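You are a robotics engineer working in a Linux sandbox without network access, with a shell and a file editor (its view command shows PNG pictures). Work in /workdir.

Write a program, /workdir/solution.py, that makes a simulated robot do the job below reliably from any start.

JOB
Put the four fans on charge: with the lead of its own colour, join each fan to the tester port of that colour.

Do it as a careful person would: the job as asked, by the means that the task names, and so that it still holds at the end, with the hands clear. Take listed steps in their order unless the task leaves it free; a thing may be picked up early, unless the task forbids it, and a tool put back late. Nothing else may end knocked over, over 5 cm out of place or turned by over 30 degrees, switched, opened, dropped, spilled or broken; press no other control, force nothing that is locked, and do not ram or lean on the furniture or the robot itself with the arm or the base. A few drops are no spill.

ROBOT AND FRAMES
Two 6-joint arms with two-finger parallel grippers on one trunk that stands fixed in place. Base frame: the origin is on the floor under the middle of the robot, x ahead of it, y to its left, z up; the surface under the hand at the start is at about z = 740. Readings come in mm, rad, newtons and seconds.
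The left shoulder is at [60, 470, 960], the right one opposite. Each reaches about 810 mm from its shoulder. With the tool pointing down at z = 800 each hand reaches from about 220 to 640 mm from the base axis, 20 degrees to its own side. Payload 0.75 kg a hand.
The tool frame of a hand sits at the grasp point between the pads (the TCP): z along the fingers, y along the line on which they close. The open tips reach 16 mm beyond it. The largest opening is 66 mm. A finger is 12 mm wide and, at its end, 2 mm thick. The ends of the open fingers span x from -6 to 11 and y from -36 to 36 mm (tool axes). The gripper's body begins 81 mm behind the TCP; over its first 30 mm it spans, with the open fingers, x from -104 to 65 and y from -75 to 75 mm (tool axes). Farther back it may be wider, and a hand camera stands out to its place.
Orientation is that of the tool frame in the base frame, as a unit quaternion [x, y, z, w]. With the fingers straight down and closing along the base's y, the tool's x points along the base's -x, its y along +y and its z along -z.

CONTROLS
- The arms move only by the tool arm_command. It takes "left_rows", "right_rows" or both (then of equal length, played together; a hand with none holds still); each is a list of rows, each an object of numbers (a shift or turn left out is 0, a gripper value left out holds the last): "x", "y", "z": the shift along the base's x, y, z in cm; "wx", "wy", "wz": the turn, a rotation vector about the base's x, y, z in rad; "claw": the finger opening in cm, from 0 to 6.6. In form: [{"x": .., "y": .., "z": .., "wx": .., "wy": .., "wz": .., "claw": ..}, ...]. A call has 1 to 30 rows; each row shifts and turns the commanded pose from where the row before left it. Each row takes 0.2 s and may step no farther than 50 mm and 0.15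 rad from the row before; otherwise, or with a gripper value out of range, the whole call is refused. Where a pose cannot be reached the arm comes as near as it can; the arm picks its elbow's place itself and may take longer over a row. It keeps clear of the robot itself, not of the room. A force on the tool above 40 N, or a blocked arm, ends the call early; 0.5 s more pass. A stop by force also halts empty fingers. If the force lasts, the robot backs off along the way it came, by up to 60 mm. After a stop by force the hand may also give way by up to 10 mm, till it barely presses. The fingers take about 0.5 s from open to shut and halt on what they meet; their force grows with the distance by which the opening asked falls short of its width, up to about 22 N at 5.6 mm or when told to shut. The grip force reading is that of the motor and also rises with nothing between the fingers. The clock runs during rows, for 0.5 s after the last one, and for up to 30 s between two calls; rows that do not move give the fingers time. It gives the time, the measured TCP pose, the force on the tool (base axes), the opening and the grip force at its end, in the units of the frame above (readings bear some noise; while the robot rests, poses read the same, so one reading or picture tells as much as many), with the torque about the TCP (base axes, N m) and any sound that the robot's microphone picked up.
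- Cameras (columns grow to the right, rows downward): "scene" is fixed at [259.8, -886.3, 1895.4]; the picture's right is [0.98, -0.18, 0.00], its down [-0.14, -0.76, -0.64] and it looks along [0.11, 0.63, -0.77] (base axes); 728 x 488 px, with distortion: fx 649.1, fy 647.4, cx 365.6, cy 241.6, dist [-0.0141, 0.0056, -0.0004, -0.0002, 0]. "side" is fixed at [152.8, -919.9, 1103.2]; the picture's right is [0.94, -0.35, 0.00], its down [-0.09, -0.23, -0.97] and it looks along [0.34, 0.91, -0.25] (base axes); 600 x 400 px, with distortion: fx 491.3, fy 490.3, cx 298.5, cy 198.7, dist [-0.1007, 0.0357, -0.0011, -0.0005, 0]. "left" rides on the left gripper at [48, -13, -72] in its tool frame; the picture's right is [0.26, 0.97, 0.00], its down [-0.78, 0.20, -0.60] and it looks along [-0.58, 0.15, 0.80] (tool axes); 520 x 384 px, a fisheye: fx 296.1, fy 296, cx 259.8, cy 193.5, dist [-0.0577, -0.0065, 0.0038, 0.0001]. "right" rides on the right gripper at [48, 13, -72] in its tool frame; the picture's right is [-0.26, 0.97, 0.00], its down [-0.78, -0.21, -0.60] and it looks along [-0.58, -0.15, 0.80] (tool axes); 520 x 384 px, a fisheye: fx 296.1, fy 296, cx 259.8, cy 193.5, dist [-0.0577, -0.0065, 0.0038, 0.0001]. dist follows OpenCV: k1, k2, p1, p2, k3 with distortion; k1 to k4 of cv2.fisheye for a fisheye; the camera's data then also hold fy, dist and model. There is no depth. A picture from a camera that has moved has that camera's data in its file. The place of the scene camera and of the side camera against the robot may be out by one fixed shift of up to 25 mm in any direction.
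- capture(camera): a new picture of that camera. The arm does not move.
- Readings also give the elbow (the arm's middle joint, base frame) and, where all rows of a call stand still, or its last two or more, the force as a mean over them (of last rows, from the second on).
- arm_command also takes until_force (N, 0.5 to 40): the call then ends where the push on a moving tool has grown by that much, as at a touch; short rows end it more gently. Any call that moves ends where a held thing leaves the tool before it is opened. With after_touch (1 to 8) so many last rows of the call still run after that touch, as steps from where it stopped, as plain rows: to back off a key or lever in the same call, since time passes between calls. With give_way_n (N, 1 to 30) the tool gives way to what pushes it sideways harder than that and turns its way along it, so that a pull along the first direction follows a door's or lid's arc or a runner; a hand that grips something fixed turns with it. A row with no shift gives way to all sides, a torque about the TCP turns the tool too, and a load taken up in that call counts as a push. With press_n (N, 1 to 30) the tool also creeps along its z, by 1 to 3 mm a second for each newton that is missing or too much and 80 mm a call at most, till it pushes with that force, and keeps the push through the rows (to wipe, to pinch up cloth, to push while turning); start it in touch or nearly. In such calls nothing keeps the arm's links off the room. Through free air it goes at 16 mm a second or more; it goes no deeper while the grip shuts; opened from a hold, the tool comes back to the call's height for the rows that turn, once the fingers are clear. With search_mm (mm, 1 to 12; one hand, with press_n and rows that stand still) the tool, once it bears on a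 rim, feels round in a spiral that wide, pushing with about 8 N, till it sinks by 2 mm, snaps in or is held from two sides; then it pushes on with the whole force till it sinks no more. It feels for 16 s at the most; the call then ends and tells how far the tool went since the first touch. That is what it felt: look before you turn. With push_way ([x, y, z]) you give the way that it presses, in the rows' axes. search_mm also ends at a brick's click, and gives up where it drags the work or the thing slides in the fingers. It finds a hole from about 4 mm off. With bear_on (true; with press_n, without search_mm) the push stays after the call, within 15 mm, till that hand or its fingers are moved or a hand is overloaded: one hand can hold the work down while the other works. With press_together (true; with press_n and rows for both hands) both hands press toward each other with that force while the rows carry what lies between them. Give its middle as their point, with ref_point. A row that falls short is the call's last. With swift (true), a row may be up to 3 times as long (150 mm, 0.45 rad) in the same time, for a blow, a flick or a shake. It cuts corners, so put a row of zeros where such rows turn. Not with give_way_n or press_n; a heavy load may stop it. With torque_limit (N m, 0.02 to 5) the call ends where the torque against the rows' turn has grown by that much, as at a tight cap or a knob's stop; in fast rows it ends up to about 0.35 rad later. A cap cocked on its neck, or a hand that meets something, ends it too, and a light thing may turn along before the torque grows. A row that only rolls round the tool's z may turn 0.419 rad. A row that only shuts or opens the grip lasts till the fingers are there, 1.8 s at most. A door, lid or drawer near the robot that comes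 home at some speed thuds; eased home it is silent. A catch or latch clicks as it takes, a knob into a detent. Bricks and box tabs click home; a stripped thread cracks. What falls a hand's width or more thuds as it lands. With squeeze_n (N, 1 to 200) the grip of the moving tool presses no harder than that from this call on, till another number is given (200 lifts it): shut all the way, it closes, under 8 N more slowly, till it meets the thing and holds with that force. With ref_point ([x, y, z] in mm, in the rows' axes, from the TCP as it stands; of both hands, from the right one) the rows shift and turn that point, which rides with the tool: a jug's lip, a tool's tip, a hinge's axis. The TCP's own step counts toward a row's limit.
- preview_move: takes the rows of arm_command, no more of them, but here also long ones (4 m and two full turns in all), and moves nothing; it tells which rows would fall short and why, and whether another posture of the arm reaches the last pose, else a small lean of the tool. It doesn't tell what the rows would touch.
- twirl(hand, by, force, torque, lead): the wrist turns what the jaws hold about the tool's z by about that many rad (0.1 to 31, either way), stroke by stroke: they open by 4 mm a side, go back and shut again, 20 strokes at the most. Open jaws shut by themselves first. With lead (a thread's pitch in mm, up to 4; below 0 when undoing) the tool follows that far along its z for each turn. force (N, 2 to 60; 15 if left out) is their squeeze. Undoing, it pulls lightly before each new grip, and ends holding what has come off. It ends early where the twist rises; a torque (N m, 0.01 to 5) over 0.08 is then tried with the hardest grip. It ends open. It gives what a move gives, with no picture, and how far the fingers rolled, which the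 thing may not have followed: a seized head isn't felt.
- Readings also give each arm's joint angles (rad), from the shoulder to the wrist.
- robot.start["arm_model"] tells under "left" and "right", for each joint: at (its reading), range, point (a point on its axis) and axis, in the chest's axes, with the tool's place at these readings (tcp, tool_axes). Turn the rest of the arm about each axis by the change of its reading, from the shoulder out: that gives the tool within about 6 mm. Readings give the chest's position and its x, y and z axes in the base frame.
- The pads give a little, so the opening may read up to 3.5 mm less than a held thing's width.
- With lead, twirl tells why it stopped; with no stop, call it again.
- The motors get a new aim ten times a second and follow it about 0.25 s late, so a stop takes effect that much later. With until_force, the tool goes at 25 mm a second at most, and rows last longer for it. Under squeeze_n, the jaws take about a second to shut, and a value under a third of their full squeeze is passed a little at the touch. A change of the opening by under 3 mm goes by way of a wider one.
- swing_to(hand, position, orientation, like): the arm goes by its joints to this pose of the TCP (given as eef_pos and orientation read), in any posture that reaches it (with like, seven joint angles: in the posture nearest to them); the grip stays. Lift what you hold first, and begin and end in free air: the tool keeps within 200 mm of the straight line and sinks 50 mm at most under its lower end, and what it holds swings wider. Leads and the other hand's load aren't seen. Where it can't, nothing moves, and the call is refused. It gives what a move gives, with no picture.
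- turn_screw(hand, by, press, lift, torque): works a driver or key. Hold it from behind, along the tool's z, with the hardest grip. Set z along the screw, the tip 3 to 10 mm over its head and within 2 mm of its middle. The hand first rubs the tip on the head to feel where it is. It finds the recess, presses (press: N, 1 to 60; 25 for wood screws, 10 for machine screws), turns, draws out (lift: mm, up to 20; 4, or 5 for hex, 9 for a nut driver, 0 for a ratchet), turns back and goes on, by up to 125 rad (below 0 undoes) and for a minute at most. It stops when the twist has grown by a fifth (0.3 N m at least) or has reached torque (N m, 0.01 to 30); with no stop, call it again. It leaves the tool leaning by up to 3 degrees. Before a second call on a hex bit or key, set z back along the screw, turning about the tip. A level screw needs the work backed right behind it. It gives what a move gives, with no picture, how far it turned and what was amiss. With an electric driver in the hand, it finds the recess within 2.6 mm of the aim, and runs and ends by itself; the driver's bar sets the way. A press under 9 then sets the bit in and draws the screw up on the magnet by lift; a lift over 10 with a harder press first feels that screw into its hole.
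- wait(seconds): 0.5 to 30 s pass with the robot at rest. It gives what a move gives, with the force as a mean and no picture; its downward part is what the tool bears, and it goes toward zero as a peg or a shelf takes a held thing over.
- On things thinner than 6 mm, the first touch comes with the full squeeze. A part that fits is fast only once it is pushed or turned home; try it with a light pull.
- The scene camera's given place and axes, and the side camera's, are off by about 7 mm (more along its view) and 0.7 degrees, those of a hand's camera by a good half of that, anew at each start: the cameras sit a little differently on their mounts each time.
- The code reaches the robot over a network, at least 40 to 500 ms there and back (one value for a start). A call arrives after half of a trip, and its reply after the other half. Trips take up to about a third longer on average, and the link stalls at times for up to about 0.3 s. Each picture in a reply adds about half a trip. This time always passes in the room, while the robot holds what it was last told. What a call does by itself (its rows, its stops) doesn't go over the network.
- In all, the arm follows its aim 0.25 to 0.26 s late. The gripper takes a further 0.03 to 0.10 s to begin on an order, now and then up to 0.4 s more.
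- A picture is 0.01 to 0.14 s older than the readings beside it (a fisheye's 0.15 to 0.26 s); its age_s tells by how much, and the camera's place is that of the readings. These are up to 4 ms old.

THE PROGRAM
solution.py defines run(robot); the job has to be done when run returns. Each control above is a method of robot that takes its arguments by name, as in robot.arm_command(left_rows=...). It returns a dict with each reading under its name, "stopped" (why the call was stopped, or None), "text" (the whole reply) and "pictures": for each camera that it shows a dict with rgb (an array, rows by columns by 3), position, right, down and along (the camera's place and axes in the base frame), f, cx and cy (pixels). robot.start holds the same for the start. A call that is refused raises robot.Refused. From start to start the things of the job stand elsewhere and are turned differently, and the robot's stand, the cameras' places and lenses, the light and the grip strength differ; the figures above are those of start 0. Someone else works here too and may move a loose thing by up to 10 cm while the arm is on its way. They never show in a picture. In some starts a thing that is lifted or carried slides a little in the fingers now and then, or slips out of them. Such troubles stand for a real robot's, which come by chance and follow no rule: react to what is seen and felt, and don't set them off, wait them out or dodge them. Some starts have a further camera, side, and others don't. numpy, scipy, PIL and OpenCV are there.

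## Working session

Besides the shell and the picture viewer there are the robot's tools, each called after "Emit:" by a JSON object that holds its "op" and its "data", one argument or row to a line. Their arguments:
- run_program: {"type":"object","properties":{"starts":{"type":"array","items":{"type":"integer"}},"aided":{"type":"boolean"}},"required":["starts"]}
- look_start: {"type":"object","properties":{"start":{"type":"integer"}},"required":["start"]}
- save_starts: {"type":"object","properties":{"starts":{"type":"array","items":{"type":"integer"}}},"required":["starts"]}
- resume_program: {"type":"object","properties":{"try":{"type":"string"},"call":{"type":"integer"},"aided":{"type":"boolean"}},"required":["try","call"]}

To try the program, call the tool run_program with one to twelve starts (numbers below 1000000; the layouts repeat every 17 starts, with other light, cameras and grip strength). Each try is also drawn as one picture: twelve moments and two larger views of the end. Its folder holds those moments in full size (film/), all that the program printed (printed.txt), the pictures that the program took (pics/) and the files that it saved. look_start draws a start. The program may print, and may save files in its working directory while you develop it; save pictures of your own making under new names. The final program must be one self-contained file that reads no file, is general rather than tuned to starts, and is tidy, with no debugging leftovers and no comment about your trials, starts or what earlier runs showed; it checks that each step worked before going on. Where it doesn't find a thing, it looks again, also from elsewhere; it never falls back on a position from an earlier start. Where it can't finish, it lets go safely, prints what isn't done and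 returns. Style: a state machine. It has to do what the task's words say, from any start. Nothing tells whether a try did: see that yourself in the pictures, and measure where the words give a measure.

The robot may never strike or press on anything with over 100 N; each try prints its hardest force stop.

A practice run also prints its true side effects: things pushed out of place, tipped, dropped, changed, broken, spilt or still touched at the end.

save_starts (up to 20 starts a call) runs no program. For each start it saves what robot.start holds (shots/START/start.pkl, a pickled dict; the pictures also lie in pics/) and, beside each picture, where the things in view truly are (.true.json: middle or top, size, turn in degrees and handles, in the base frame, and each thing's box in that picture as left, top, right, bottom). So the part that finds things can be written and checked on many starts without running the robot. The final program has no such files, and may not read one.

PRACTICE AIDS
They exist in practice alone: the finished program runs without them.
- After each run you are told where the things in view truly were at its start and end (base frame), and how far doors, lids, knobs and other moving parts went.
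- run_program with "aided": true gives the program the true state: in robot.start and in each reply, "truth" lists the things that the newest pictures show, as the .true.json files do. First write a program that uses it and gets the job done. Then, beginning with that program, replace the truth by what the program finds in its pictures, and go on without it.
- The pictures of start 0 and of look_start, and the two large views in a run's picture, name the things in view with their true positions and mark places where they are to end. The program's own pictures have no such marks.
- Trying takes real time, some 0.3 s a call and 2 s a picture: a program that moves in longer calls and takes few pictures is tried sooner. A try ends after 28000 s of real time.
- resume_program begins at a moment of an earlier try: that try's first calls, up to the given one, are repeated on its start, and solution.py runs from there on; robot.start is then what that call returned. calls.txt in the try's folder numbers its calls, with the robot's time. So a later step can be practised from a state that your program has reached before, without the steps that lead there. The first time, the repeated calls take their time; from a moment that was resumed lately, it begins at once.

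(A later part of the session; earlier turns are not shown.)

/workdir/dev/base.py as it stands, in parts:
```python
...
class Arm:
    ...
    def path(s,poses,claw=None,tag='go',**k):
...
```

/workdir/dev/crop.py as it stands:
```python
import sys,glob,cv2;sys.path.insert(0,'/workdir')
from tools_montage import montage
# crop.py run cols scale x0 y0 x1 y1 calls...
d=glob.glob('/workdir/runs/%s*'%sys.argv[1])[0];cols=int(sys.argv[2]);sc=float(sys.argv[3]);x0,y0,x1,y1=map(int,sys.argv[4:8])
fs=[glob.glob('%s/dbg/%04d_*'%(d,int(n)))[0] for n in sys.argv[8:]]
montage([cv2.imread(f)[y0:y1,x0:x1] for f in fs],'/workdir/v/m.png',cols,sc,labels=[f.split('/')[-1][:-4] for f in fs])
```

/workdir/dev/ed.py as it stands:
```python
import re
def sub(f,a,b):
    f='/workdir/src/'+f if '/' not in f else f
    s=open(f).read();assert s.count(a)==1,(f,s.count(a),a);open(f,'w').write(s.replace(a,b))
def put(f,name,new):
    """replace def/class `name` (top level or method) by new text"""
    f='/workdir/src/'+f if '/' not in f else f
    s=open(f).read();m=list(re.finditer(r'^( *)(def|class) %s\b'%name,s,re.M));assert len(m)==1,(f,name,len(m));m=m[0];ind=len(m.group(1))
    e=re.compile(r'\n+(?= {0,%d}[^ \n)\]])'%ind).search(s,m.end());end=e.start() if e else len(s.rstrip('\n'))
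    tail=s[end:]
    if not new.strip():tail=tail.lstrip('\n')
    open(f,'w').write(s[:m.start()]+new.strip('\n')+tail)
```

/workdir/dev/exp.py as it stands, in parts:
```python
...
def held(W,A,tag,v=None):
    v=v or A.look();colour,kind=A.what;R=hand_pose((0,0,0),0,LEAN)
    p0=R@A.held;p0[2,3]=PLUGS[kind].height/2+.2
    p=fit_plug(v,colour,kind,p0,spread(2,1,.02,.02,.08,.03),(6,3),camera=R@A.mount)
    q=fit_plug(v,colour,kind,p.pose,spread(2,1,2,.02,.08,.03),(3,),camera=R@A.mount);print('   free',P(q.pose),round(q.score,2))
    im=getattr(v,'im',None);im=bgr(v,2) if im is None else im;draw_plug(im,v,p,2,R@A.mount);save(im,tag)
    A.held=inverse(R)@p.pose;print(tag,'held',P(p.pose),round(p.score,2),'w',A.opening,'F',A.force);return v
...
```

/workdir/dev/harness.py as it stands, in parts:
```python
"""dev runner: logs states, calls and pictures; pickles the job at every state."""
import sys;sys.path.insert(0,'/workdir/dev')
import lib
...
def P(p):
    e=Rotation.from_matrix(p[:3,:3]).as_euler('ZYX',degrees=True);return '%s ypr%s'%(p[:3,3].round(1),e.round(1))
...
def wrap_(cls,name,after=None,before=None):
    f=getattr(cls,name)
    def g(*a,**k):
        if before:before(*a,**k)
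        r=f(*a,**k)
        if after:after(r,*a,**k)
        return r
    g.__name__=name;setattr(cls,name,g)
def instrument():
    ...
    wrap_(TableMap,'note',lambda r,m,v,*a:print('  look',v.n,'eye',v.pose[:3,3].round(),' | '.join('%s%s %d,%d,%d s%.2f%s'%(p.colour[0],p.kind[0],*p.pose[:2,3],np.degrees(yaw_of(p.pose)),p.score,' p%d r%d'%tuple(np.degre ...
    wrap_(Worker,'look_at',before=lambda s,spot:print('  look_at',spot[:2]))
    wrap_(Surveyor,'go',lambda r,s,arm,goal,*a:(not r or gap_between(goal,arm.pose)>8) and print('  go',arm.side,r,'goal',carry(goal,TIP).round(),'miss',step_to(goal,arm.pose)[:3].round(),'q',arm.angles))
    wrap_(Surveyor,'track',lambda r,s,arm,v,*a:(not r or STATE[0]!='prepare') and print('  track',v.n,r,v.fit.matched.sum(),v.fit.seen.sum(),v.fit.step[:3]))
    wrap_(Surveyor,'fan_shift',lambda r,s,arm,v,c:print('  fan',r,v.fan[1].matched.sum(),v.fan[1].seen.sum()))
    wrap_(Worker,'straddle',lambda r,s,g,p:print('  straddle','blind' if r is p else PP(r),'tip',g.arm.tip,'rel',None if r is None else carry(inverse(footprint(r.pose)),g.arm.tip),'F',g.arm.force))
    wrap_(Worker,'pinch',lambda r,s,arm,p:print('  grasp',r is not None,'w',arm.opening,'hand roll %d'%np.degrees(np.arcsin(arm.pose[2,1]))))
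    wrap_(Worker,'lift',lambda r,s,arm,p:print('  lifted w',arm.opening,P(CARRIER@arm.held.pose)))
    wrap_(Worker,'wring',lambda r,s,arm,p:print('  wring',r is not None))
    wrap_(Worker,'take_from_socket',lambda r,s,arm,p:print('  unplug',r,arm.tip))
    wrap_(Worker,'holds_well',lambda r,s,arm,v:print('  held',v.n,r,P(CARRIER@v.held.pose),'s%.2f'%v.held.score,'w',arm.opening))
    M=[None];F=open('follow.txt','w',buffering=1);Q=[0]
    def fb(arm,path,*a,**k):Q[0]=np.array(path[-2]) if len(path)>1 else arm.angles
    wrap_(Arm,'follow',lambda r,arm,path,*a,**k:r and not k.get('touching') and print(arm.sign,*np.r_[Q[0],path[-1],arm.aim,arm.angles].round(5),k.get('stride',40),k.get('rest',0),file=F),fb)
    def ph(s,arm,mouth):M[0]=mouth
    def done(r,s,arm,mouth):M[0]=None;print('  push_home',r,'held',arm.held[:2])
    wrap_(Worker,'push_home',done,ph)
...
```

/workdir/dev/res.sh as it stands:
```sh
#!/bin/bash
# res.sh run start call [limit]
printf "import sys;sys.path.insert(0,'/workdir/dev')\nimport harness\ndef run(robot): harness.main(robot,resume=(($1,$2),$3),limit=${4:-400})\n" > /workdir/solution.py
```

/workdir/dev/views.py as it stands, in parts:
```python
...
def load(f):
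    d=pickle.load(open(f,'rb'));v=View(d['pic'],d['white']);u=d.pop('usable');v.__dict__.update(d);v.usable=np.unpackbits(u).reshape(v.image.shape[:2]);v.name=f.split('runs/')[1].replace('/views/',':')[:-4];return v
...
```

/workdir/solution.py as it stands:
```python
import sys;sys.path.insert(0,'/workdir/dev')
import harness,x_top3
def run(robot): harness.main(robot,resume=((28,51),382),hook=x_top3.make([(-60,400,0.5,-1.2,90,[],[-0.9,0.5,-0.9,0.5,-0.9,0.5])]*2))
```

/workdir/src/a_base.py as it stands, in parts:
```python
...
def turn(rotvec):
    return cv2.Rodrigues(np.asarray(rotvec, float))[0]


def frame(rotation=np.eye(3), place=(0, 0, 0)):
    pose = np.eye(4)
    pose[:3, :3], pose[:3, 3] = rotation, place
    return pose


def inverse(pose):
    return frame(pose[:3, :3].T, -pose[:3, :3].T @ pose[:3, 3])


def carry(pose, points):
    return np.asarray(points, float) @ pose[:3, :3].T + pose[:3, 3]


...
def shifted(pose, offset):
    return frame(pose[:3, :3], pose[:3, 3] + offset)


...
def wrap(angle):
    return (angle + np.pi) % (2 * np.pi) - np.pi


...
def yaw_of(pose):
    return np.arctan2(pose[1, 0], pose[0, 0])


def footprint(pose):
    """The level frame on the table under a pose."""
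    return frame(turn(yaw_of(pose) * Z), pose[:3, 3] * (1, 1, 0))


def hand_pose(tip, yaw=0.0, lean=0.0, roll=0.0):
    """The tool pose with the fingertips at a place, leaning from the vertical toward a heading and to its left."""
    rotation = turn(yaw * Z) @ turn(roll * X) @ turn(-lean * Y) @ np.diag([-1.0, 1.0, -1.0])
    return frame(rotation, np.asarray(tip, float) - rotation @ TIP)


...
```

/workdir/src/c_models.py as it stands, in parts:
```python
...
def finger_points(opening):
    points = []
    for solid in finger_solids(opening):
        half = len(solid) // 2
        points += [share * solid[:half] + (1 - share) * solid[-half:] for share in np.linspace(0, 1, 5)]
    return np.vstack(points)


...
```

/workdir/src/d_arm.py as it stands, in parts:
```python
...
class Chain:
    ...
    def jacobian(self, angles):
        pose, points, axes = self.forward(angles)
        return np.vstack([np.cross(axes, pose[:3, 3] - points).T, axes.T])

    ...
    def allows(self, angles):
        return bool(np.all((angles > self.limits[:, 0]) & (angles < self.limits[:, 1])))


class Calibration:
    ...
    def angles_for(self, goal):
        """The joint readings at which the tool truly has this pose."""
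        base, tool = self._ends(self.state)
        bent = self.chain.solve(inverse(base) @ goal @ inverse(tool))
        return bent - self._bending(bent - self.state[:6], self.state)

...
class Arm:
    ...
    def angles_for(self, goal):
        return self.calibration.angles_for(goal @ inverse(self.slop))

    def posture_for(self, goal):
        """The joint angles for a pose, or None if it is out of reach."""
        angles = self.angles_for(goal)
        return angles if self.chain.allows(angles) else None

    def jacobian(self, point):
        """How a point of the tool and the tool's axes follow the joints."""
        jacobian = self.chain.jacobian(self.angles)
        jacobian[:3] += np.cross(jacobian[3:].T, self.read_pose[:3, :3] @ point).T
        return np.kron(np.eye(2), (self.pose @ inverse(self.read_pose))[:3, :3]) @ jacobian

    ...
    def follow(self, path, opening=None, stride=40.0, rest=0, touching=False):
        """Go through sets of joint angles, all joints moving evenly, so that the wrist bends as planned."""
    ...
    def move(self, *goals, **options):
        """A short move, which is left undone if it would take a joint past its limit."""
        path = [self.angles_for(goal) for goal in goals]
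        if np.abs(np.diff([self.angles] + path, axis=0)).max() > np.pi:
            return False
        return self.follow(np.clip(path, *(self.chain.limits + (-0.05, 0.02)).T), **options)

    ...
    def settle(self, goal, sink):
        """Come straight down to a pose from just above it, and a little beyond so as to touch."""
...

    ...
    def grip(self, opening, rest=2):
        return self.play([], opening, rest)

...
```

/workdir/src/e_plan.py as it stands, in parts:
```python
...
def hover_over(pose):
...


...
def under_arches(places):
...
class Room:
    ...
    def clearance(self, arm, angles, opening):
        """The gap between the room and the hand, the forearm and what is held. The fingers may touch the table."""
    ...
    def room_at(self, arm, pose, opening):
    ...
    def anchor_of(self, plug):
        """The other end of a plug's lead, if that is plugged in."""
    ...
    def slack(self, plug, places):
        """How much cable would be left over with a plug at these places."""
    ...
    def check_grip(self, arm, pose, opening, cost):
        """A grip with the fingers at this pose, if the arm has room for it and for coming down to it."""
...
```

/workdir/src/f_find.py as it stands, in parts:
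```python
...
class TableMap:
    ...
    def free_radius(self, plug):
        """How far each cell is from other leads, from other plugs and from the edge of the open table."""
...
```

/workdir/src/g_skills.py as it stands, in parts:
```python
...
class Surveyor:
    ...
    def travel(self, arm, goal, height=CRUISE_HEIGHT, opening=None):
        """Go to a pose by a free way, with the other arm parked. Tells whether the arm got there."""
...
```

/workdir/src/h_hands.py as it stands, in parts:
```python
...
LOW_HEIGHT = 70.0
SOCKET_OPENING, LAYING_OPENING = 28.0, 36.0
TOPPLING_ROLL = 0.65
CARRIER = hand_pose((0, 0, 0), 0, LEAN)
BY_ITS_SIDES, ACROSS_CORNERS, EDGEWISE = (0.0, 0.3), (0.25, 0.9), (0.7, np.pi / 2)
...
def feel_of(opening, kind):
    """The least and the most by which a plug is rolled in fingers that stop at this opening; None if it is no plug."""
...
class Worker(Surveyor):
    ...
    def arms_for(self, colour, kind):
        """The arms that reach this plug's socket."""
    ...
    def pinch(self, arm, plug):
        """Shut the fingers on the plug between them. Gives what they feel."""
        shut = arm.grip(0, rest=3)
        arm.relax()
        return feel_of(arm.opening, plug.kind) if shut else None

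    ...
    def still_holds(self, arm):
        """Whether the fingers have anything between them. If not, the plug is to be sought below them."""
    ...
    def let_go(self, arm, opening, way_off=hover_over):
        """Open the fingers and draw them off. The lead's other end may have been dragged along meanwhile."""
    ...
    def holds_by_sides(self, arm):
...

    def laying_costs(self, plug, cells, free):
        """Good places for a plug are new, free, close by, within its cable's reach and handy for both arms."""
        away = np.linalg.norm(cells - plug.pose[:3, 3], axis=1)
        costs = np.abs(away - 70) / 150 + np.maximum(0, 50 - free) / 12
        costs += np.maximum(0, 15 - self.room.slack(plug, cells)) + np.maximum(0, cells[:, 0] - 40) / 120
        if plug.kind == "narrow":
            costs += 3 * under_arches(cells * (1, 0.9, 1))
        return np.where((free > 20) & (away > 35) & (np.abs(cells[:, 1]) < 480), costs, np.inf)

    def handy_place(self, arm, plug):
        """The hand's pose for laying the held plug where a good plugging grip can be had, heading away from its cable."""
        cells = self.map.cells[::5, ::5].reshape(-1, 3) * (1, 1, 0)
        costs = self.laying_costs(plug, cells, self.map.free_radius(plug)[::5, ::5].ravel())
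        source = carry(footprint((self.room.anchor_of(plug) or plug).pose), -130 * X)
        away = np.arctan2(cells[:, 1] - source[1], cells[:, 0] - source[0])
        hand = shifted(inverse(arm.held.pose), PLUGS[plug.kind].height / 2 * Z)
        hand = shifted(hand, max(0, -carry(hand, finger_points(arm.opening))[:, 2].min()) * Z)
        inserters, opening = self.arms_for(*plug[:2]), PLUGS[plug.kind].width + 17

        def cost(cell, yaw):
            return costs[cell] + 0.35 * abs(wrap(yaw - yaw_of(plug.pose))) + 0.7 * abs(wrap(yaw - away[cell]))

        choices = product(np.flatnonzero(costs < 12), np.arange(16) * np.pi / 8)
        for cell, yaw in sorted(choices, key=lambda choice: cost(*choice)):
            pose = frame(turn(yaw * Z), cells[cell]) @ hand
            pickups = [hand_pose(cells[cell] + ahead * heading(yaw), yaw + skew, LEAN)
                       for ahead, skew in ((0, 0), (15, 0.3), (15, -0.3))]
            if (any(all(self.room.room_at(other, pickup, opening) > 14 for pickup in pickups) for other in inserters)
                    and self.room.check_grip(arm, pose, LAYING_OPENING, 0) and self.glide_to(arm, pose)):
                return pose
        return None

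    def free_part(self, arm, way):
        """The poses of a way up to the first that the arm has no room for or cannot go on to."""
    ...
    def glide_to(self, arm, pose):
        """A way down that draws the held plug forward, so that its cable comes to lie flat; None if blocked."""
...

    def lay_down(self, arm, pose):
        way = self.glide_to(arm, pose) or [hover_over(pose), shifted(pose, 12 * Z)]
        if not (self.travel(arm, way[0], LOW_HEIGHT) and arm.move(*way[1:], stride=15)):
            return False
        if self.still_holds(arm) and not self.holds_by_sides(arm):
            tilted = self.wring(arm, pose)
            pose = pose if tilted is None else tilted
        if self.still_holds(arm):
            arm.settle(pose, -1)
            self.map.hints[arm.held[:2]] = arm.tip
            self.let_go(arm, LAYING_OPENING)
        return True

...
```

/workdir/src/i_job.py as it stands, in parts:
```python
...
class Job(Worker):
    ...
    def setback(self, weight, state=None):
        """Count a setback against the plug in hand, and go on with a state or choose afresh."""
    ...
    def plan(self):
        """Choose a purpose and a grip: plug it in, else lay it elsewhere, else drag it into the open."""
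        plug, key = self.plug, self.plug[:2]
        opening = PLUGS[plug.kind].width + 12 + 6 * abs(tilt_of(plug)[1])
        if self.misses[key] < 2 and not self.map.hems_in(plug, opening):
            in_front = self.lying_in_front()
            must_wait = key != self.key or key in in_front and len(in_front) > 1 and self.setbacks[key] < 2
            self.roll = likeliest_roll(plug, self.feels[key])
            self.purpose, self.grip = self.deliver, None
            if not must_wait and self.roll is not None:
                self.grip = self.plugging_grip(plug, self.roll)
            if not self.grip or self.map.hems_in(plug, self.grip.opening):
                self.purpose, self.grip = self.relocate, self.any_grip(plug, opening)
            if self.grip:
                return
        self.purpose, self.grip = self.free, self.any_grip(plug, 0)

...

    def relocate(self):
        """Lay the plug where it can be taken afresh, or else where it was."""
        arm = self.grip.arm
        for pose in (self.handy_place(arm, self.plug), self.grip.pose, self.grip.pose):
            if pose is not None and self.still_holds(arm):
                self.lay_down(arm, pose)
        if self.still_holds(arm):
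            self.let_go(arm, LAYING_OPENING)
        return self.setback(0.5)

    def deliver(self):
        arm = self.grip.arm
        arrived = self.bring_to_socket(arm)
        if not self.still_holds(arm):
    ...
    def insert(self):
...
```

```bash
cd /workdir && ls runs/037_start51 | head; sed -n 1,14p runs/037_start51/calls.txt | cut -c1-300; grep -n "^38[6-9]\|^39[0-2]\|^47[6-9]\|^48[0-2]" runs/037_start51/calls.txt | cut -c1-400; grep -c "stopped in row" runs/02[5-9]*/out.txt runs/03*/out.txt | grep -v ":0"
```

```text
calls.txt
ck
dbg
film
film.png
follow.txt
out.txt
pics
printed.txt
solution.py
1 2.7 s arm_command
2 5.8 s arm_command
3 7.2 s arm_command
4 7.5 s capture
5 9.0 s arm_command
6 9.3 s capture
7 13.1 s arm_command
8 13.3 s capture
9 15.3 s arm_command
10 15.5 s capture
11 17.5 s arm_command
12 17.8 s capture
13 21.0 s arm_command
14 21.3 s capture
386:386 775.0 s arm_command
387:387 776.8 s arm_command
388:388 777.1 s capture
389:389 778.3 s arm_command
390:390 779.5 s arm_command
391:391 780.5 s arm_command
392:392 781.9 s arm_command
476:476 946.3 s arm_command
477:477 948.1 s arm_command
478:478 948.4 s capture
479:479 949.7 s arm_command
480:480 950.7 s arm_command
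481:481 951.6 s arm_command
482:482 953.0 s arm_command
runs/026_start0/out.txt:14
runs/026_start27/out.txt:13
runs/028_start51/out.txt:1
runs/028_start54/out.txt:2
runs/028_start60/out.txt:2
runs/037_start51/out.txt:4
```

```bash
cd /workdir && cat > dev/t30.py <<'E'
from lib import *
import sys
for d,n in [(37,384),(37,429),(37,474),(37,487),(37,522),(37,630),(37,643)]:
    job,name=pickle.load(open(glob.glob('/workdir/runs/%03d_*'%d)[0]+'/ck/%04d.pkl'%n,'rb'))
    a=job.grip.arm;q=a.posture_for(job.grip.pose);J=a.chain.jacobian(q).copy();J[:3]/=1000
    print(n,name,q,'sv',np.linalg.svd(J)[1][-1], 'amp',np.linalg.norm(np.linalg.inv(J.T)[:3],axis=0))
E
cd dev && python3 t30.py; grep -n -B3 "stopped in row" ../runs/028_start5[14]/out.txt ../runs/028_start60/out.txt | cut -c1-230
```

```text
384 pick [ 0.3   0.58  1.98 -0.65  0.94  2.55] sv 0.17570954249709647 amp [2.64 3.35 4.24 2.03 2.86 2.93]
429 pick [ 0.32  0.74  1.63 -0.3   1.27  2.83] sv 0.1571614651908659 amp [2.19 3.3  5.03 1.15 3.24 1.86]
474 pick [ 0.39  0.54  2.07 -0.55  0.96  2.7 ] sv 0.1843608157659599 amp [2.8  3.43 4.1  2.03 3.07 2.68]
487 pick [ 0.39  0.54  2.07 -0.54  0.96  2.71] sv 0.18469872551759223 amp [2.81 3.43 4.09 2.02 3.08 2.66]
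522 pick [ 0.6   0.5   2.18 -0.49  0.93  2.81] sv 0.18990915442499204 amp [3.03 3.57 3.95 2.21 3.28 2.6 ]
630 pick [ 0.45  0.46  2.25 -0.54  0.88  2.8 ] sv 0.183435737166873 amp [3.22 3.7  3.85 2.57 3.31 2.92]
643 pick [ 0.45  0.46  2.26 -0.53  0.88  2.81] sv 0.18399495814815486 amp [3.23 3.71 3.85 2.56 3.32 2.89]
../runs/028_start51/out.txt-264-  straddle gn [-52.3 272.1   4. ] ypr[92.7 -0.1  0.9] s1.00 d93 tip [-54.05 273.05   0.95] rel [0.99 1.66 0.95] F [ 2.4 -0.7 -1.4]
../runs/028_start51/out.txt-265-  grasp True w 12.0 [-1.4  0.   4.3] ypr[ 0.   0.8 -0.3]
../runs/028_start51/out.txt-266-== deliver call 309 t=606 ('green', 'narrow') sb 3.5 
../runs/028_start51/out.txt:267:   !call 310 stopped stopped in row 10 (left hand): the held thing left the tool; the commanded pose is now the measured one heard None 
--
../runs/028_start54/out.txt-279-== approach call 381 t=671 ('green', 'narrow') sb 4.5 gn [-169.4  298.8    3.1] ypr[75.5  0.  -1.2] s1.00 d249
../runs/028_start54/out.txt-280-  look 383 eye [-177.  243.  120.] gn -169,296,76 s0.82
../runs/028_start54/out.txt-281-== free call 383 t=678 ('green', 'narrow') sb 4.5 gn [-170.   296.1    9.9] ypr[76.1  0.   0.5] s0.82 d121 free left c0.4
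../runs/028_start54/out.txt:282:   !call 386 stopped stopped in row 4 (left hand): the force on the tool passed its limit at 41 N (the readings are from after the stop); the commanded pose is now the measured one heard None 
--
../runs/028_start54/out.txt-306-== approach call 419 t=745 ('green', 'narrow') sb 8.5 gn [-176.1  293.9    3. ] ypr[87.6  0.1 -1.1] s1.00 d253
../runs/028_start54/out.txt-307-  look 421 eye [-172.  237.  120.] gn -176,291,88 s0.76
../runs/028_start54/out.txt-308-== free call 421 t=752 ('green', 'narrow') sb 8.5 gn [-176.7  291.    10. ] ypr[88.2 -0.   0.6] s0.76 d122 free left c0.4
../runs/028_start54/out.txt:309:   !call 423 stopped stopped in row 4 (left hand): the force on the tool passed its limit at 43 N (the readings are from after the stop); the commanded pose is now the measured one heard None 
--
../runs/028_start60/out.txt-133-== approach call 188 t=322 ('green', 'narrow') sb 1.0 gn [-20.8 122.3   4. ] ypr[0.9 0.  0. ] s0.56 d266
../runs/028_start60/out.txt-134-  look 190 eye [-107.  108.   92.] gn -19,121,0 s0.70
../runs/028_start60/out.txt-135-== pick call 190 t=329 ('green', 'narrow') sb 1.0 gn [-19.9 121.6   4.4] ypr[-0.3  0.   0.6] s0.70 d123 deliver left c2.0
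../runs/028_start60/out.txt:136:   !call 191 stopped stopped in row 3 (left hand): the force on the tool passed its limit at 45 N (the readings are from after the stop); the commanded pose is now the measured one heard None 
--
../runs/028_start60/out.txt-163-== approach call 213 t=365 ('green', 'wide') sb 1.0 gn [-19.8 115.8   3.9] ypr[-1.4 -0.   0.2] s0.71 d256
../runs/028_start60/out.txt-164-  look 215 eye [-106.  106.   99.] gn -20,116,0 s0.63 | pn 10,286,37 s0.97
../runs/028_start60/out.txt-165-== free call 215 t=370 ('green', 'wide') sb 1.0 gn [-20.4 116.2   4.3] ypr[-0.3  0.   0.5] s0.63 d128 free left c1.2
../runs/028_start60/out.txt:166:   !call 217 stopped stopped in row 3 (left hand): the force on the tool passed its limit at 43 N (the readings are from after the stop); the commanded pose is now the measured one heard None 
```

```bash
cd /workdir && cp -r src old/src_v6 && cat > /tmp/e1.py <<'E'
import sys;sys.path.insert(0,'/workdir/dev')
from ed import *
sub('h_hands.py','TOPPLING_ROLL = 0.65\n','TOPPLING_ROLL = 0.7\nFLEXES = (1.4, -1.4, 1.4, -1.4, 1.2, -1.0, 0.7, -0.4, 0.0)\nWRIST_ROLL = np.eye(6)[5]\n')
put('h_hands.py','wring','''
    def wringing_way(self, arm, plug):
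        """Poses that roll the held plug from its edge toward its face, as far as can be, over a place to lay it."""
        cells, costs = self.laying_places(plug)
        rolls = np.arange(TOPPLING_ROLL, (feel_of(arm.opening, plug.kind) or EDGEWISE)[1], 0.2)
        best, best_cost = [], np.inf
        for cell in np.argsort(costs)[:60:2]:
            source = self.cable_source(plug)
            away = np.arctan2(*(cells[cell] - source)[1::-1])
            for yaw, sign in product(np.arange(16) * np.pi / 8, (1, -1)):
                cost = costs[cell] + 0.4 * abs(wrap(yaw - away)) + 0.2 * abs(wrap(yaw - yaw_of(plug.pose)))
                if cost >= best_cost:
                    continue
                way = self.free_part(arm, [frame(turn(yaw * Z) @ turn(sign * roll * X), cells[cell] + (115 * roll - 55) * Z)
                                           @ inverse(arm.held.pose) for roll in rolls])
                while way and not self.can_flex(arm, way[-1]):
                    way.pop()
                cost += 1.5 * (len(rolls) - len(way))
                if way and cost < best_cost:
                    best, best_cost = way, cost
        return best

    def can_flex(self, arm, pose):
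        """Whether the hand has room at a pose to swing far to and fro about its own axis."""
        swings = [arm.angles_for(pose) + swing * WRIST_ROLL for swing in np.linspace(-1.4, 1.4, 7)]
        return (arm.chain.allows(swings[1]) and arm.chain.allows(swings[-2])
                and not under_arches(pose[:3, 3] - 150 * pose[:3, 2])
                and all(self.room.clearance(arm, angles, arm.opening) > 8 for angles in swings))

    def wring(self, arm, plug):
        """Undo the twist that keeps a plug on edge, and let it go: a cable that is flexed keeps the roll it is held at."""
        way = self.wringing_way(arm, plug)
        if not (way and self.travel(arm, way[0], LOW_HEIGHT) and arm.move(*way, stride=20)):
            return False
        angles = arm.angles_for(way[-1])
        swings = [np.clip(angles + swing * WRIST_ROLL, *arm.chain.limits.T) for swing in FLEXES]
        if not (arm.follow(swings) and arm.move(*way[::-1], stride=20) and self.still_holds(arm)):
            return False
        arm.settle(way[0], 12)
        self.map.hints[plug[:2]] = arm.tip
        self.let_go(arm, LAYING_OPENING, drawn_back)
        return True
''')
put('h_hands.py','laying_costs','''
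    def laying_places(self, plug):
        """Places and their costs. Good ones are new, free, close by, within the cable's reach and handy for both arms."""
        cells, free = self.map.cells[::5, ::5].reshape(-1, 3) * (1, 1, 0), self.map.free_radius(plug)[::5, ::5].ravel()
        away = np.linalg.norm(cells - plug.pose[:3, 3], axis=1)
        costs = np.abs(away - 70) / 150 + np.maximum(0, 50 - free) / 12
        costs += np.maximum(0, 15 - self.room.slack(plug, cells)) + np.maximum(0, cells[:, 0] - 40) / 120
        if plug.kind == "narrow":
            costs += 3 * under_arches(cells * (1, 0.9, 1))
        good = (free > 20) & (away > 35) & (np.abs(cells[:, 1]) < 480) & (costs < 12)
        return cells[good], costs[good]

    def laying_choices(self, plug):
        """Level poses on the table for a plug, and their costs, the best first. It should head away from its cable."""
        source = carry(footprint((self.room.anchor_of(plug) or plug).pose), -130 * X)
        choices = []
        for (cell, cost), yaw in product(zip(*self.laying_places(plug)), np.arange(16) * np.pi / 8):
            away = np.arctan2(cell[1] - source[1], cell[0] - source[0])
            cost += 0.35 * abs(wrap(yaw - yaw_of(plug.pose))) + 0.7 * abs(wrap(yaw - away))
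            choices.append((frame(turn(yaw * Z), cell), cost))
        return sorted(choices, key=lambda choice: choice[1])
''')
put('h_hands.py','handy_place','''
    def handy_place(self, arm, plug):
        """The hand's pose for laying the held plug where a good plugging grip can be had."""
        hand = shifted(inverse(arm.held.pose), PLUGS[plug.kind].height / 2 * Z)
        hand = shifted(hand, max(0, -carry(hand, finger_points(arm.opening))[:, 2].min()) * Z)
        inserters, opening = self.arms_for(*plug[:2]), PLUGS[plug.kind].width + 17
        pickups = [hand_pose(ahead * X, skew, LEAN) for ahead, skew in ((0, 0), (15, 0.3), (15, -0.3))]
        for place, _ in self.laying_choices(plug):
            if (any(all(self.room.room_at(other, place @ pickup, opening) > 14 for pickup in pickups) for other in inserters)
                    and self.room.check_grip(arm, place @ hand, LAYING_OPENING, 0) and self.glide_to(arm, place @ hand)):
                return place @ hand
        return None
''')
put('h_hands.py','wringing_way','''
    def wringing_way(self, arm, plug):
        """Poses that roll the held plug from its edge toward its face, as far as can be, over a place to lay it."""
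        rolls = np.arange(TOPPLING_ROLL, (feel_of(arm.opening, plug.kind) or EDGEWISE)[1], 0.2)
        ways = [[frame(turn(sign * roll * X), (115 * roll - 55) * Z) @ inverse(arm.held.pose) for roll in rolls]
                for sign in (1, -1)]
        best, least = [], np.inf
        for (place, cost), way in product(self.laying_choices(plug)[:1200], ways):
            if cost >= least:
                break
            way = self.free_part(arm, [place @ pose for pose in way])
            while way and cost + 1.5 * (len(rolls) - len(way)) < least:
                if self.can_flex(arm, way[-1]):
                    best, least = way, cost + 1.5 * (len(rolls) - len(way))
                way = way[:-1]
        return best
''')
put('h_hands.py','lay_down','''
    def lay_down(self, arm, pose):
        way = self.glide_to(arm, pose) or [hover_over(pose), shifted(pose, 12 * Z)]
        if not (self.travel(arm, way[0], LOW_HEIGHT) and arm.move(*way[1:], stride=15) and self.still_holds(arm)):
            return False
        arm.settle(pose, -1)
        self.map.hints[arm.held[:2]] = arm.tip
        self.let_go(arm, LAYING_OPENING)
        return True
''')
sub('h_hands.py','shut = arm.grip(0, rest=3)\n','shut = any(arm.grip(0, rest=3) for _ in range(2))\n')
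put('i_job.py','relocate','''
    def relocate(self):
        """Lay the plug flat where it can be taken afresh, or else where it was."""
        arm = self.grip.arm
        if self.still_holds(arm) and not self.holds_by_sides(arm):
            self.wring(arm, self.plug)
        for pose in (self.handy_place(arm, self.plug), self.grip.pose, self.grip.pose) if self.still_holds(arm) else ():
            if pose is not None and self.still_holds(arm):
                self.lay_down(arm, pose)
        if self.still_holds(arm):
            self.let_go(arm, LAYING_OPENING)
        return self.setback(0.5)
''')
sub('/workdir/dev/harness.py',"print('  wring',r is not None))","print('  wring',r))\n    wrap_(Worker,'wringing_way',lambda r,s,arm,p:print('  wway',len(r),r and P(r[-1]@arm.held.pose)))")
E
python3 /tmp/e1.py && cat > dev/t31.py <<'E'
from lib import *
import time
for d,n in [(37,462),(37,510),(37,545),(37,701)]:
    job,name=pickle.load(open(glob.glob('/workdir/runs/%03d_*'%d)[0]+'/ck/%04d.pkl'%n,'rb'))
    a=job.grip.arm;t=time.time();w=job.wringing_way(a,job.plug)
    p=w[-1]@a.held.pose
    print(n,name,len(w),p[:3,3],Rotation.from_matrix(p[:3,:3]).as_euler('ZYX',degrees=True),a.posture_for(w[-1]),time.time()-t)
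    t=time.time();p=job.handy_place(a,job.plug);print(p[:3,3],time.time()-t)
E
cd dev && python3 t31.py
```

```text
462 relocate 5 [-30.  475.  117.5] [ 90.    -0.   -85.94] [ 0.29  0.63  2.7  -2.66  1.65 -1.44] 0.3572666645050049
[-105.    446.58   17.5 ] 0.07931756973266602
510 relocate 5 [-180.   450.   117.5] [90.    0.   85.94] [ 0.19  0.83  1.7  -0.13  2.09  1.59] 0.15289783477783203
[-155.    399.15   17.63] 0.08084821701049805
545 relocate 5 [-180.   475.   117.5] [90.   -0.   85.94] [ 0.11  0.82  1.72 -0.18  2.08  1.56] 0.16768670082092285
[-155.    474.39   17.51] 0.07834649085998535
701 relocate 4 [-130.   425.    94.5] [90.   -0.   74.48] [ 0.36  0.88  1.53 -0.33  2.04  1.58] 9.353312015533447
[-155.    300.9    17.95] 0.08391189575195312
```

```bash
cd /workdir && bash dev/res.sh 28 51 382 60
```

```text
(no output)
```

Emit:
{"op": "resume_program", "data": {
  "try": "028_start51",
  "call": 382
}}

```text
start 51: the program ran to its end; ended at 1379 s after 281 calls; force stops 0; side effects: none; picture: runs/041_start51/film.png
truly, at the start (base frame, mm): purple lead middle [317.0, 387.0, 742.0]; purple wide plug middle [434.0, 418.0, 744.0], turned -86.0 degrees; purple narrow plug middle [436.0, 370.0, 744.0], turned -86.0 degrees; green lead middle [428.0, 239.0, 742.0]; green wide plug middle [514.0, 325.0, 744.0], turned -56.0 degrees; green narrow plug middle [540.0, 285.0, 744.0], turned -56.0 degrees; yellow lead middle [291.0, -244.0, 742.0]; yellow wide plug middle [370.0, -151.0, 744.0], turned -52.0 degrees; yellow narrow plug middle [399.0, -190.0, 744.0], turned -52.0 degrees; blue lead middle [512.0, -359.0, 742.0]; blue wide plug middle [629.0, -393.0, 744.0], turned -118.0 degrees; blue narrow plug middle [606.0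, -435.0, 744.0], turned -118.0 degrees; hand fan middle [555.0, -159.0, 898.0], turned -90.0 degrees; hand fan middle [555.0, 159.0, 898.0], turned -90.0 degrees; hand fan middle [555.0, -53.0, 898.0], turned -90.0 degrees; hand fan middle [555.0, 53.0, 898.0], turned -90.0 degrees
truly, at the end (base frame, mm): purple lead middle [411.0, 126.0, 793.0]; purple wide plug middle [447.0, 43.0, 771.0], turned -91.0 degrees; purple narrow plug middle [511.0, 156.0, 870.0], turned -82.0 degrees; green lead middle [369.0, 331.0, 761.0]; green wide plug middle [466.0, 311.0, 752.0], turned 18.0 degrees; green narrow plug middle [406.0, 308.0, 744.0], turned 17.0 degrees; yellow lead middle [395.0, -70.0, 785.0]; yellow wide plug middle [447.0, -125.0, 771.0], turned -91.0 degrees; yellow narrow plug middle [511.0, -53.0, 871.0], turned -91.0 degrees; blue lead middle [386.0, -136.0, 789.0]; blue wide plug middle [448.0, -42.0, 771.0], turned -90.0 degrees; blue narrow plug middle [511.0, -159.0, 872.0], turned -91.0 degrees; hand fan middle [555.0, 159.0, 898.0], turned -89.0 degrees; hand fan middle [555.0, 53.0, 898.0], turned -90.0 degrees; hand fan middle [555.0, -53.0, 898.0], turned -90.0 degrees; hand fan middle [555.0, -159.0, 898.0], turned -90.0 degrees
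seated 6 t=1379 sb=8.9
```

```bash
cd /workdir && bash dev/brief.sh 041 | head -c 3500; grep -n "wway\|wring" runs/041*/out.txt
```

```text
#### 041_start51
A382[gn -56,475,6 y101 p0 r92]. pick384[-56,474,8 y100 p4 r91 s0.92 del l] g7.2 A393[gn -55,474,7 y100 p3 r92]. pick395[-56,474,9 y100 p2 r91 s0.88 rel l] g7.3 relocate402 !405:pop wring inspect417 shows:gwF shows:pwT shows:gwF shows:gwF shows:ywT shows:bwT
429 gw(1.0). A432[gw 12,433,4 y66]. pick435[10,422,13 y58 p36 r1 s0.65 del l] blind gFAIL2.0
444 gw(2.0).... A452[gw -69,380,5 y17] gomiss[10, 1, 1]. pick454[-68,380,4 y17 s0.94 del l] g15.1 IN.
479 gn(7.7) A479[gn -41,341,4 y72].. shows:gnF restart484 g15.1 !491:pop unplug gomiss[-3, -7, -3] draw_out NOTRACK NOTRACK NOTRACK NOTRACK relocate522 handy[-30,325 y0]
528 gw(3.5). A530[gw -31,328,8 y-34 p13 r90] gomiss[8, -6, -1]. pick532[-30,326,9 y-34 p11 r90 s0.92 del l] g7.9 A541[gw -29,326,10 y-34 p14 r89]. pick543[-29,325,8 y-35 p5 r90 s0.92 rel l] NOSTRADDLE
561 gw(4.7). A563[gw -32,328,8 y-36 p12 r89] gomiss[7, -4, 5].. pick570[-32,325,9 y143 p-17 r92 s0.51 del l] blind gFAIL0.3@-37
579 gw(5.7). A582[gw -30,345,8 y-24 p14 r90]. free584[-26,344,7 y-24 p3 r91 s0.84 fre l] drag[63, 345]
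588 gw(6.2). A590[gw 48,333,8 y-22 p4 r89]. pick592[50,332,8 y-22 p10 r90 s0.78 del l] g8.2 A601[gw 51,332,8 y-22 p9 r90]. pick603[51,333,8 y-23 p4 r90 s0.89 rel l] g7.9 relocate620 wring
633 gw(6.9). A635[gw 6,311,5 y-78].. shows:gwF
640 gw(7.4). A642[gw 6,311,5 y-78].. shows:gwF
647 gw(7.9). A649[gw 6,311,5 y-78].. shows:gwF
654 gw(8.4). A656[gw 6,311,5 y-78].. shows:gwF
661 gw(8.9).
END seated 6 calls 663 t 1378.7 {('green', 'narrow'): 0, ('green', 'wide'): 8.9}
13:  wway 5 [ -5.  425.  117.5] ypr[ 90.   -0.  -85.9]
15:  wring True
151:  wway 5 [ -5.  300.  117.5] ypr[-45.    0.  -85.9]
152:  wring True
```

```bash
cd /workdir && sed -n 10,60p runs/041*/out.txt | cut -c1-200; ls runs/041*/dbg | tr '\n' ' '
```

```text
  grasp True w 7.3 hand roll 0
  lifted w 7.3 [ 0.1 -0.   4.5] ypr[ -0.  -17.3   0. ]
== relocate call 402 t=796 ('green', 'narrow') sb 7.2 
  wway 5 [ -5.  425.  117.5] ypr[ 90.   -0.  -85.9]
   !call 405 stopped None heard pop 
  wring True
== choose call 417 t=866 ('green', 'narrow') sb 7.7 
== inspect call 417 t=866 ('green', 'narrow') sb 7.7 
  track 422 True 151 176 [ 0.14  0.17 -0.25]
  shows 422 ('green', 'wide') False
  shows 422 ('purple', 'wide') True
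  track 424 True 172 183 [-0.3   0.21 -0.18]
  shows 424 ('green', 'wide') False
  track 426 True 138 146 [ 0.33 -0.24  0.13]
  shows 426 ('green', 'wide') False
  track 429 True 158 172 [-0.15  0.38 -0.03]
  shows 429 ('yellow', 'wide') True
  shows 429 ('blue', 'wide') True
== choose call 429 t=902 ('green', 'narrow') sb 7.7 
== find call 429 t=902 ('green', 'wide') sb 1.0 
  look_at [-75. 110.]
  look 432 eye [-127.  121.  247.] gn -71,384,34 s0.84 | gw 12,432,66 s0.78
== approach call 432 t=909 ('green', 'wide') sb 1.0 gw [ 12.5 432.8   3.9] ypr[66.3 -0.   0.1] s0.78 d418
  look 435 eye [-22. 354.  92.] gw 9,422,57 s0.65 | gn 20,440,62 s0.55 | gw 4,411,-123 s0.49
== pick call 435 t=919 ('green', 'wide') sb 1.0 gw [ 10.  422.3  12.7] ypr[57.7 36.5  1.1] s0.65 d109 deliver left c0.5
  straddle blind tip [  4.39 420.88   0.35] rel [-4.17  3.95  0.35] F [-5.9 -0.1  5.8]
  grasp False w 2.0 hand roll 0
== choose call 444 t=932 ('green', 'wide') sb 2.0 
== find call 444 t=932 ('green', 'wide') sb 2.0 
  look_at [  0. 415.]
  look 446 eye [-45. 393. 245.] gw -69,379,17 s0.97
  look_at [ -5. 430.]
  look 448 eye [-52. 407. 246.] gw -68,380,17 s0.93
  look_at [ 20. 515.]
  look 450 eye [-22. 483. 247.] gw -70,379,16 s0.67
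  look_at [-155.  400.]
  look 452 eye [-208.  386.  249.] gw -68,380,17 s1.00 | gn -31,433,17 s0.55
== approach call 452 t=945 ('green', 'wide') sb 2.0 gw [-68.7 380.1   4.8] ypr[17.2  0.3  0.7] s1.00 d280
  go left True goal [-75. 378.  37.] miss [10.  1.  1.] q [ 0.53  0.22  2.48 -1.41  0.35  2.16]
  look 454 eye [-157.  351.   92.] gw -68,380,16 s0.94
== pick call 454 t=952 ('green', 'wide') sb 2.0 gw [-68.2 380.2   4.4] ypr[16.8  0.7  1.1] s0.94 d128 deliver left c0.4
  straddle gw [-66.4 380.8   4.3] ypr[17.   0.6  6.5] s1.00 d96 tip [-70.4  380.37   0.07] rel [-3.96  0.81  0.07] F [-9.9  1.5 11.9]
  grasp True w 15.1 hand roll 0
  lifted w 15.1 [8.9 0.  5.2] ypr[-0.  -3.5  0. ]
== deliver call 461 t=962 ('green', 'wide') sb 2.0 
== insert call 462 t=966 ('green', 'wide') sb 2.0 
  track 463 True 44 48 [-0.06  0.28  0.06]
  held 463 True [ 2.4 -0.2  4.1] ypr[ 0.2 -5.9 -0. ] s1.00 w 15.1
  track 466 True 30 36 [-0.06 -0.15  0.1 ]
  held 466 True [ 3.4 -0.1  3.8] ypr[ 0.5 -6.5 -0.7] s1.00 w 15.1
    creep [-6.  -0.8 -0.2] F [-2.8  3.4  0.8] w 15.1
0384_approach.jpg 0388_pick.jpg 0395_approach.jpg 0399_pick.jpg 0422_inspect.jpg 0424_inspect.jpg 0426_inspect.jpg 0429_inspect.jpg 0432_find.jpg 0435_approach.jpg 0439_pick.jpg 0446_find.jpg 0448_find.jpg 0450_find.jpg 0452_find.jpg 0454_approach.jpg 0458_pick.jpg 0463_insert.jpg 0466_insert.jpg 0479_choose.jpg 0481_approach.jpg 0483_approach.jpg 0487_restart.jpg 0495_insert.jpg 0498_insert.jpg 0502_insert.jpg 0505_insert.jpg 0509_insert.jpg 0512_insert.jpg 0516_insert.jpg 0519_insert.jpg 0530_find.jpg 0532_approach.jpg 0536_pick.jpg 0543_approach.jpg 0547_pick.jpg 0552_pick.jpg 0557_pick.jpg 0563_find.jpg 0565_approach.jpg 0567_approach.jpg 0574_pick.jpg 0582_find.jpg 0584_approach.jpg 0590_find.jpg 0592_approach.jpg 0596_pick.jpg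 0603_approach.jpg 0607_pick.jpg 0612_pick.jpg 0617_pick.jpg 0635_find.jpg 0637_approach.jpg 0639_approach.jpg 0642_find.jpg 0644_approach.jpg 0646_approach.jpg 0649_find.jpg 0651_approach.jpg 0653_approach.jpg 0656_find.jpg 0658_approach.jpg 0660_approach.jpg 0663_find.jpg 
```

View /workdir/runs/041_start51/film.png

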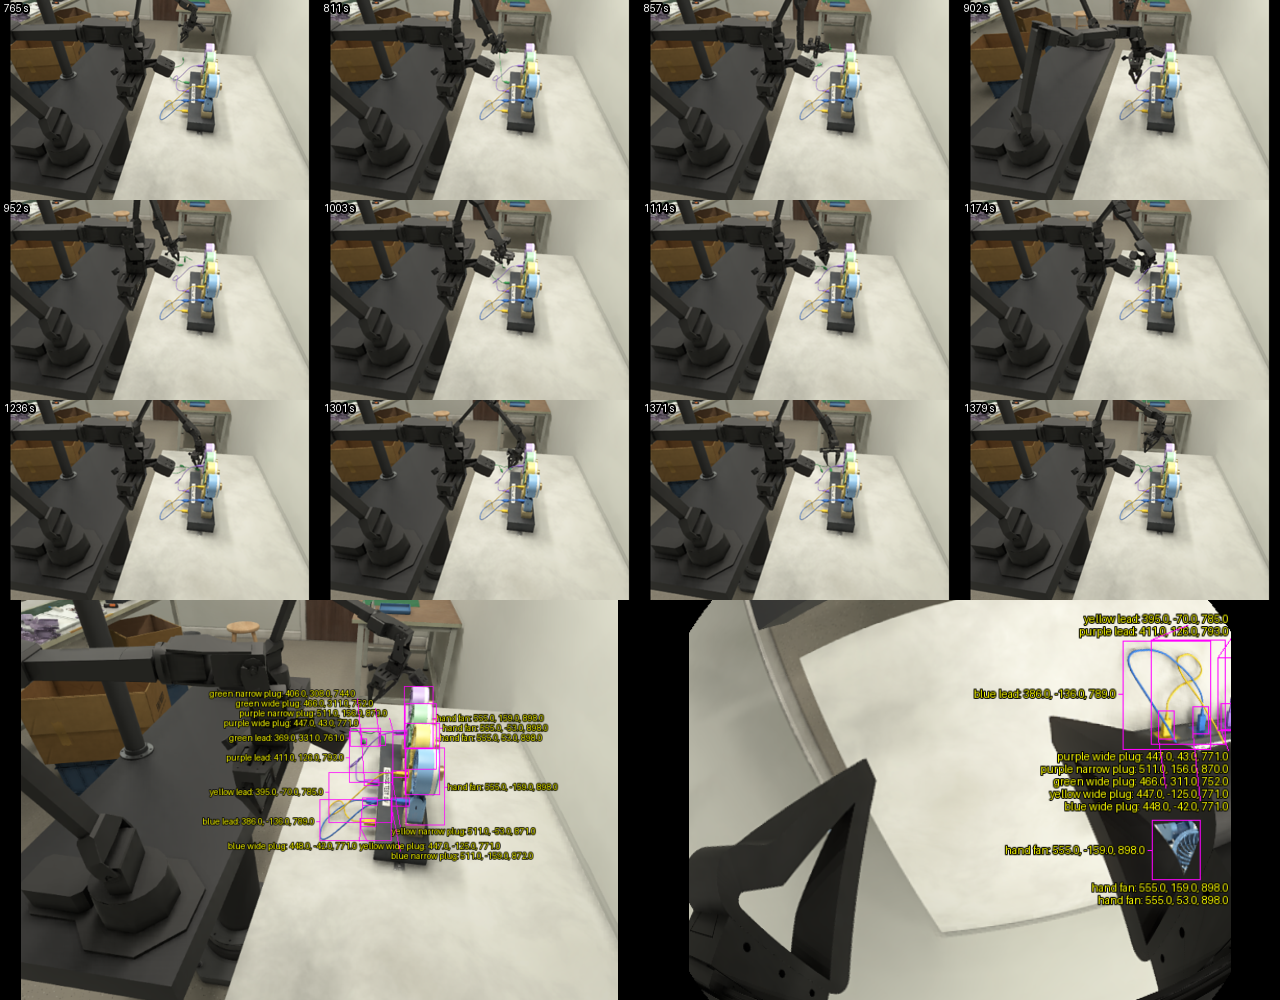

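```bash
cd /workdir && python3 dev/crop.py 041 3 0.5 0 0 1040 768 384 422 432 446 479 481 495 498 530 635 637 639
```

```text
(no output)
```

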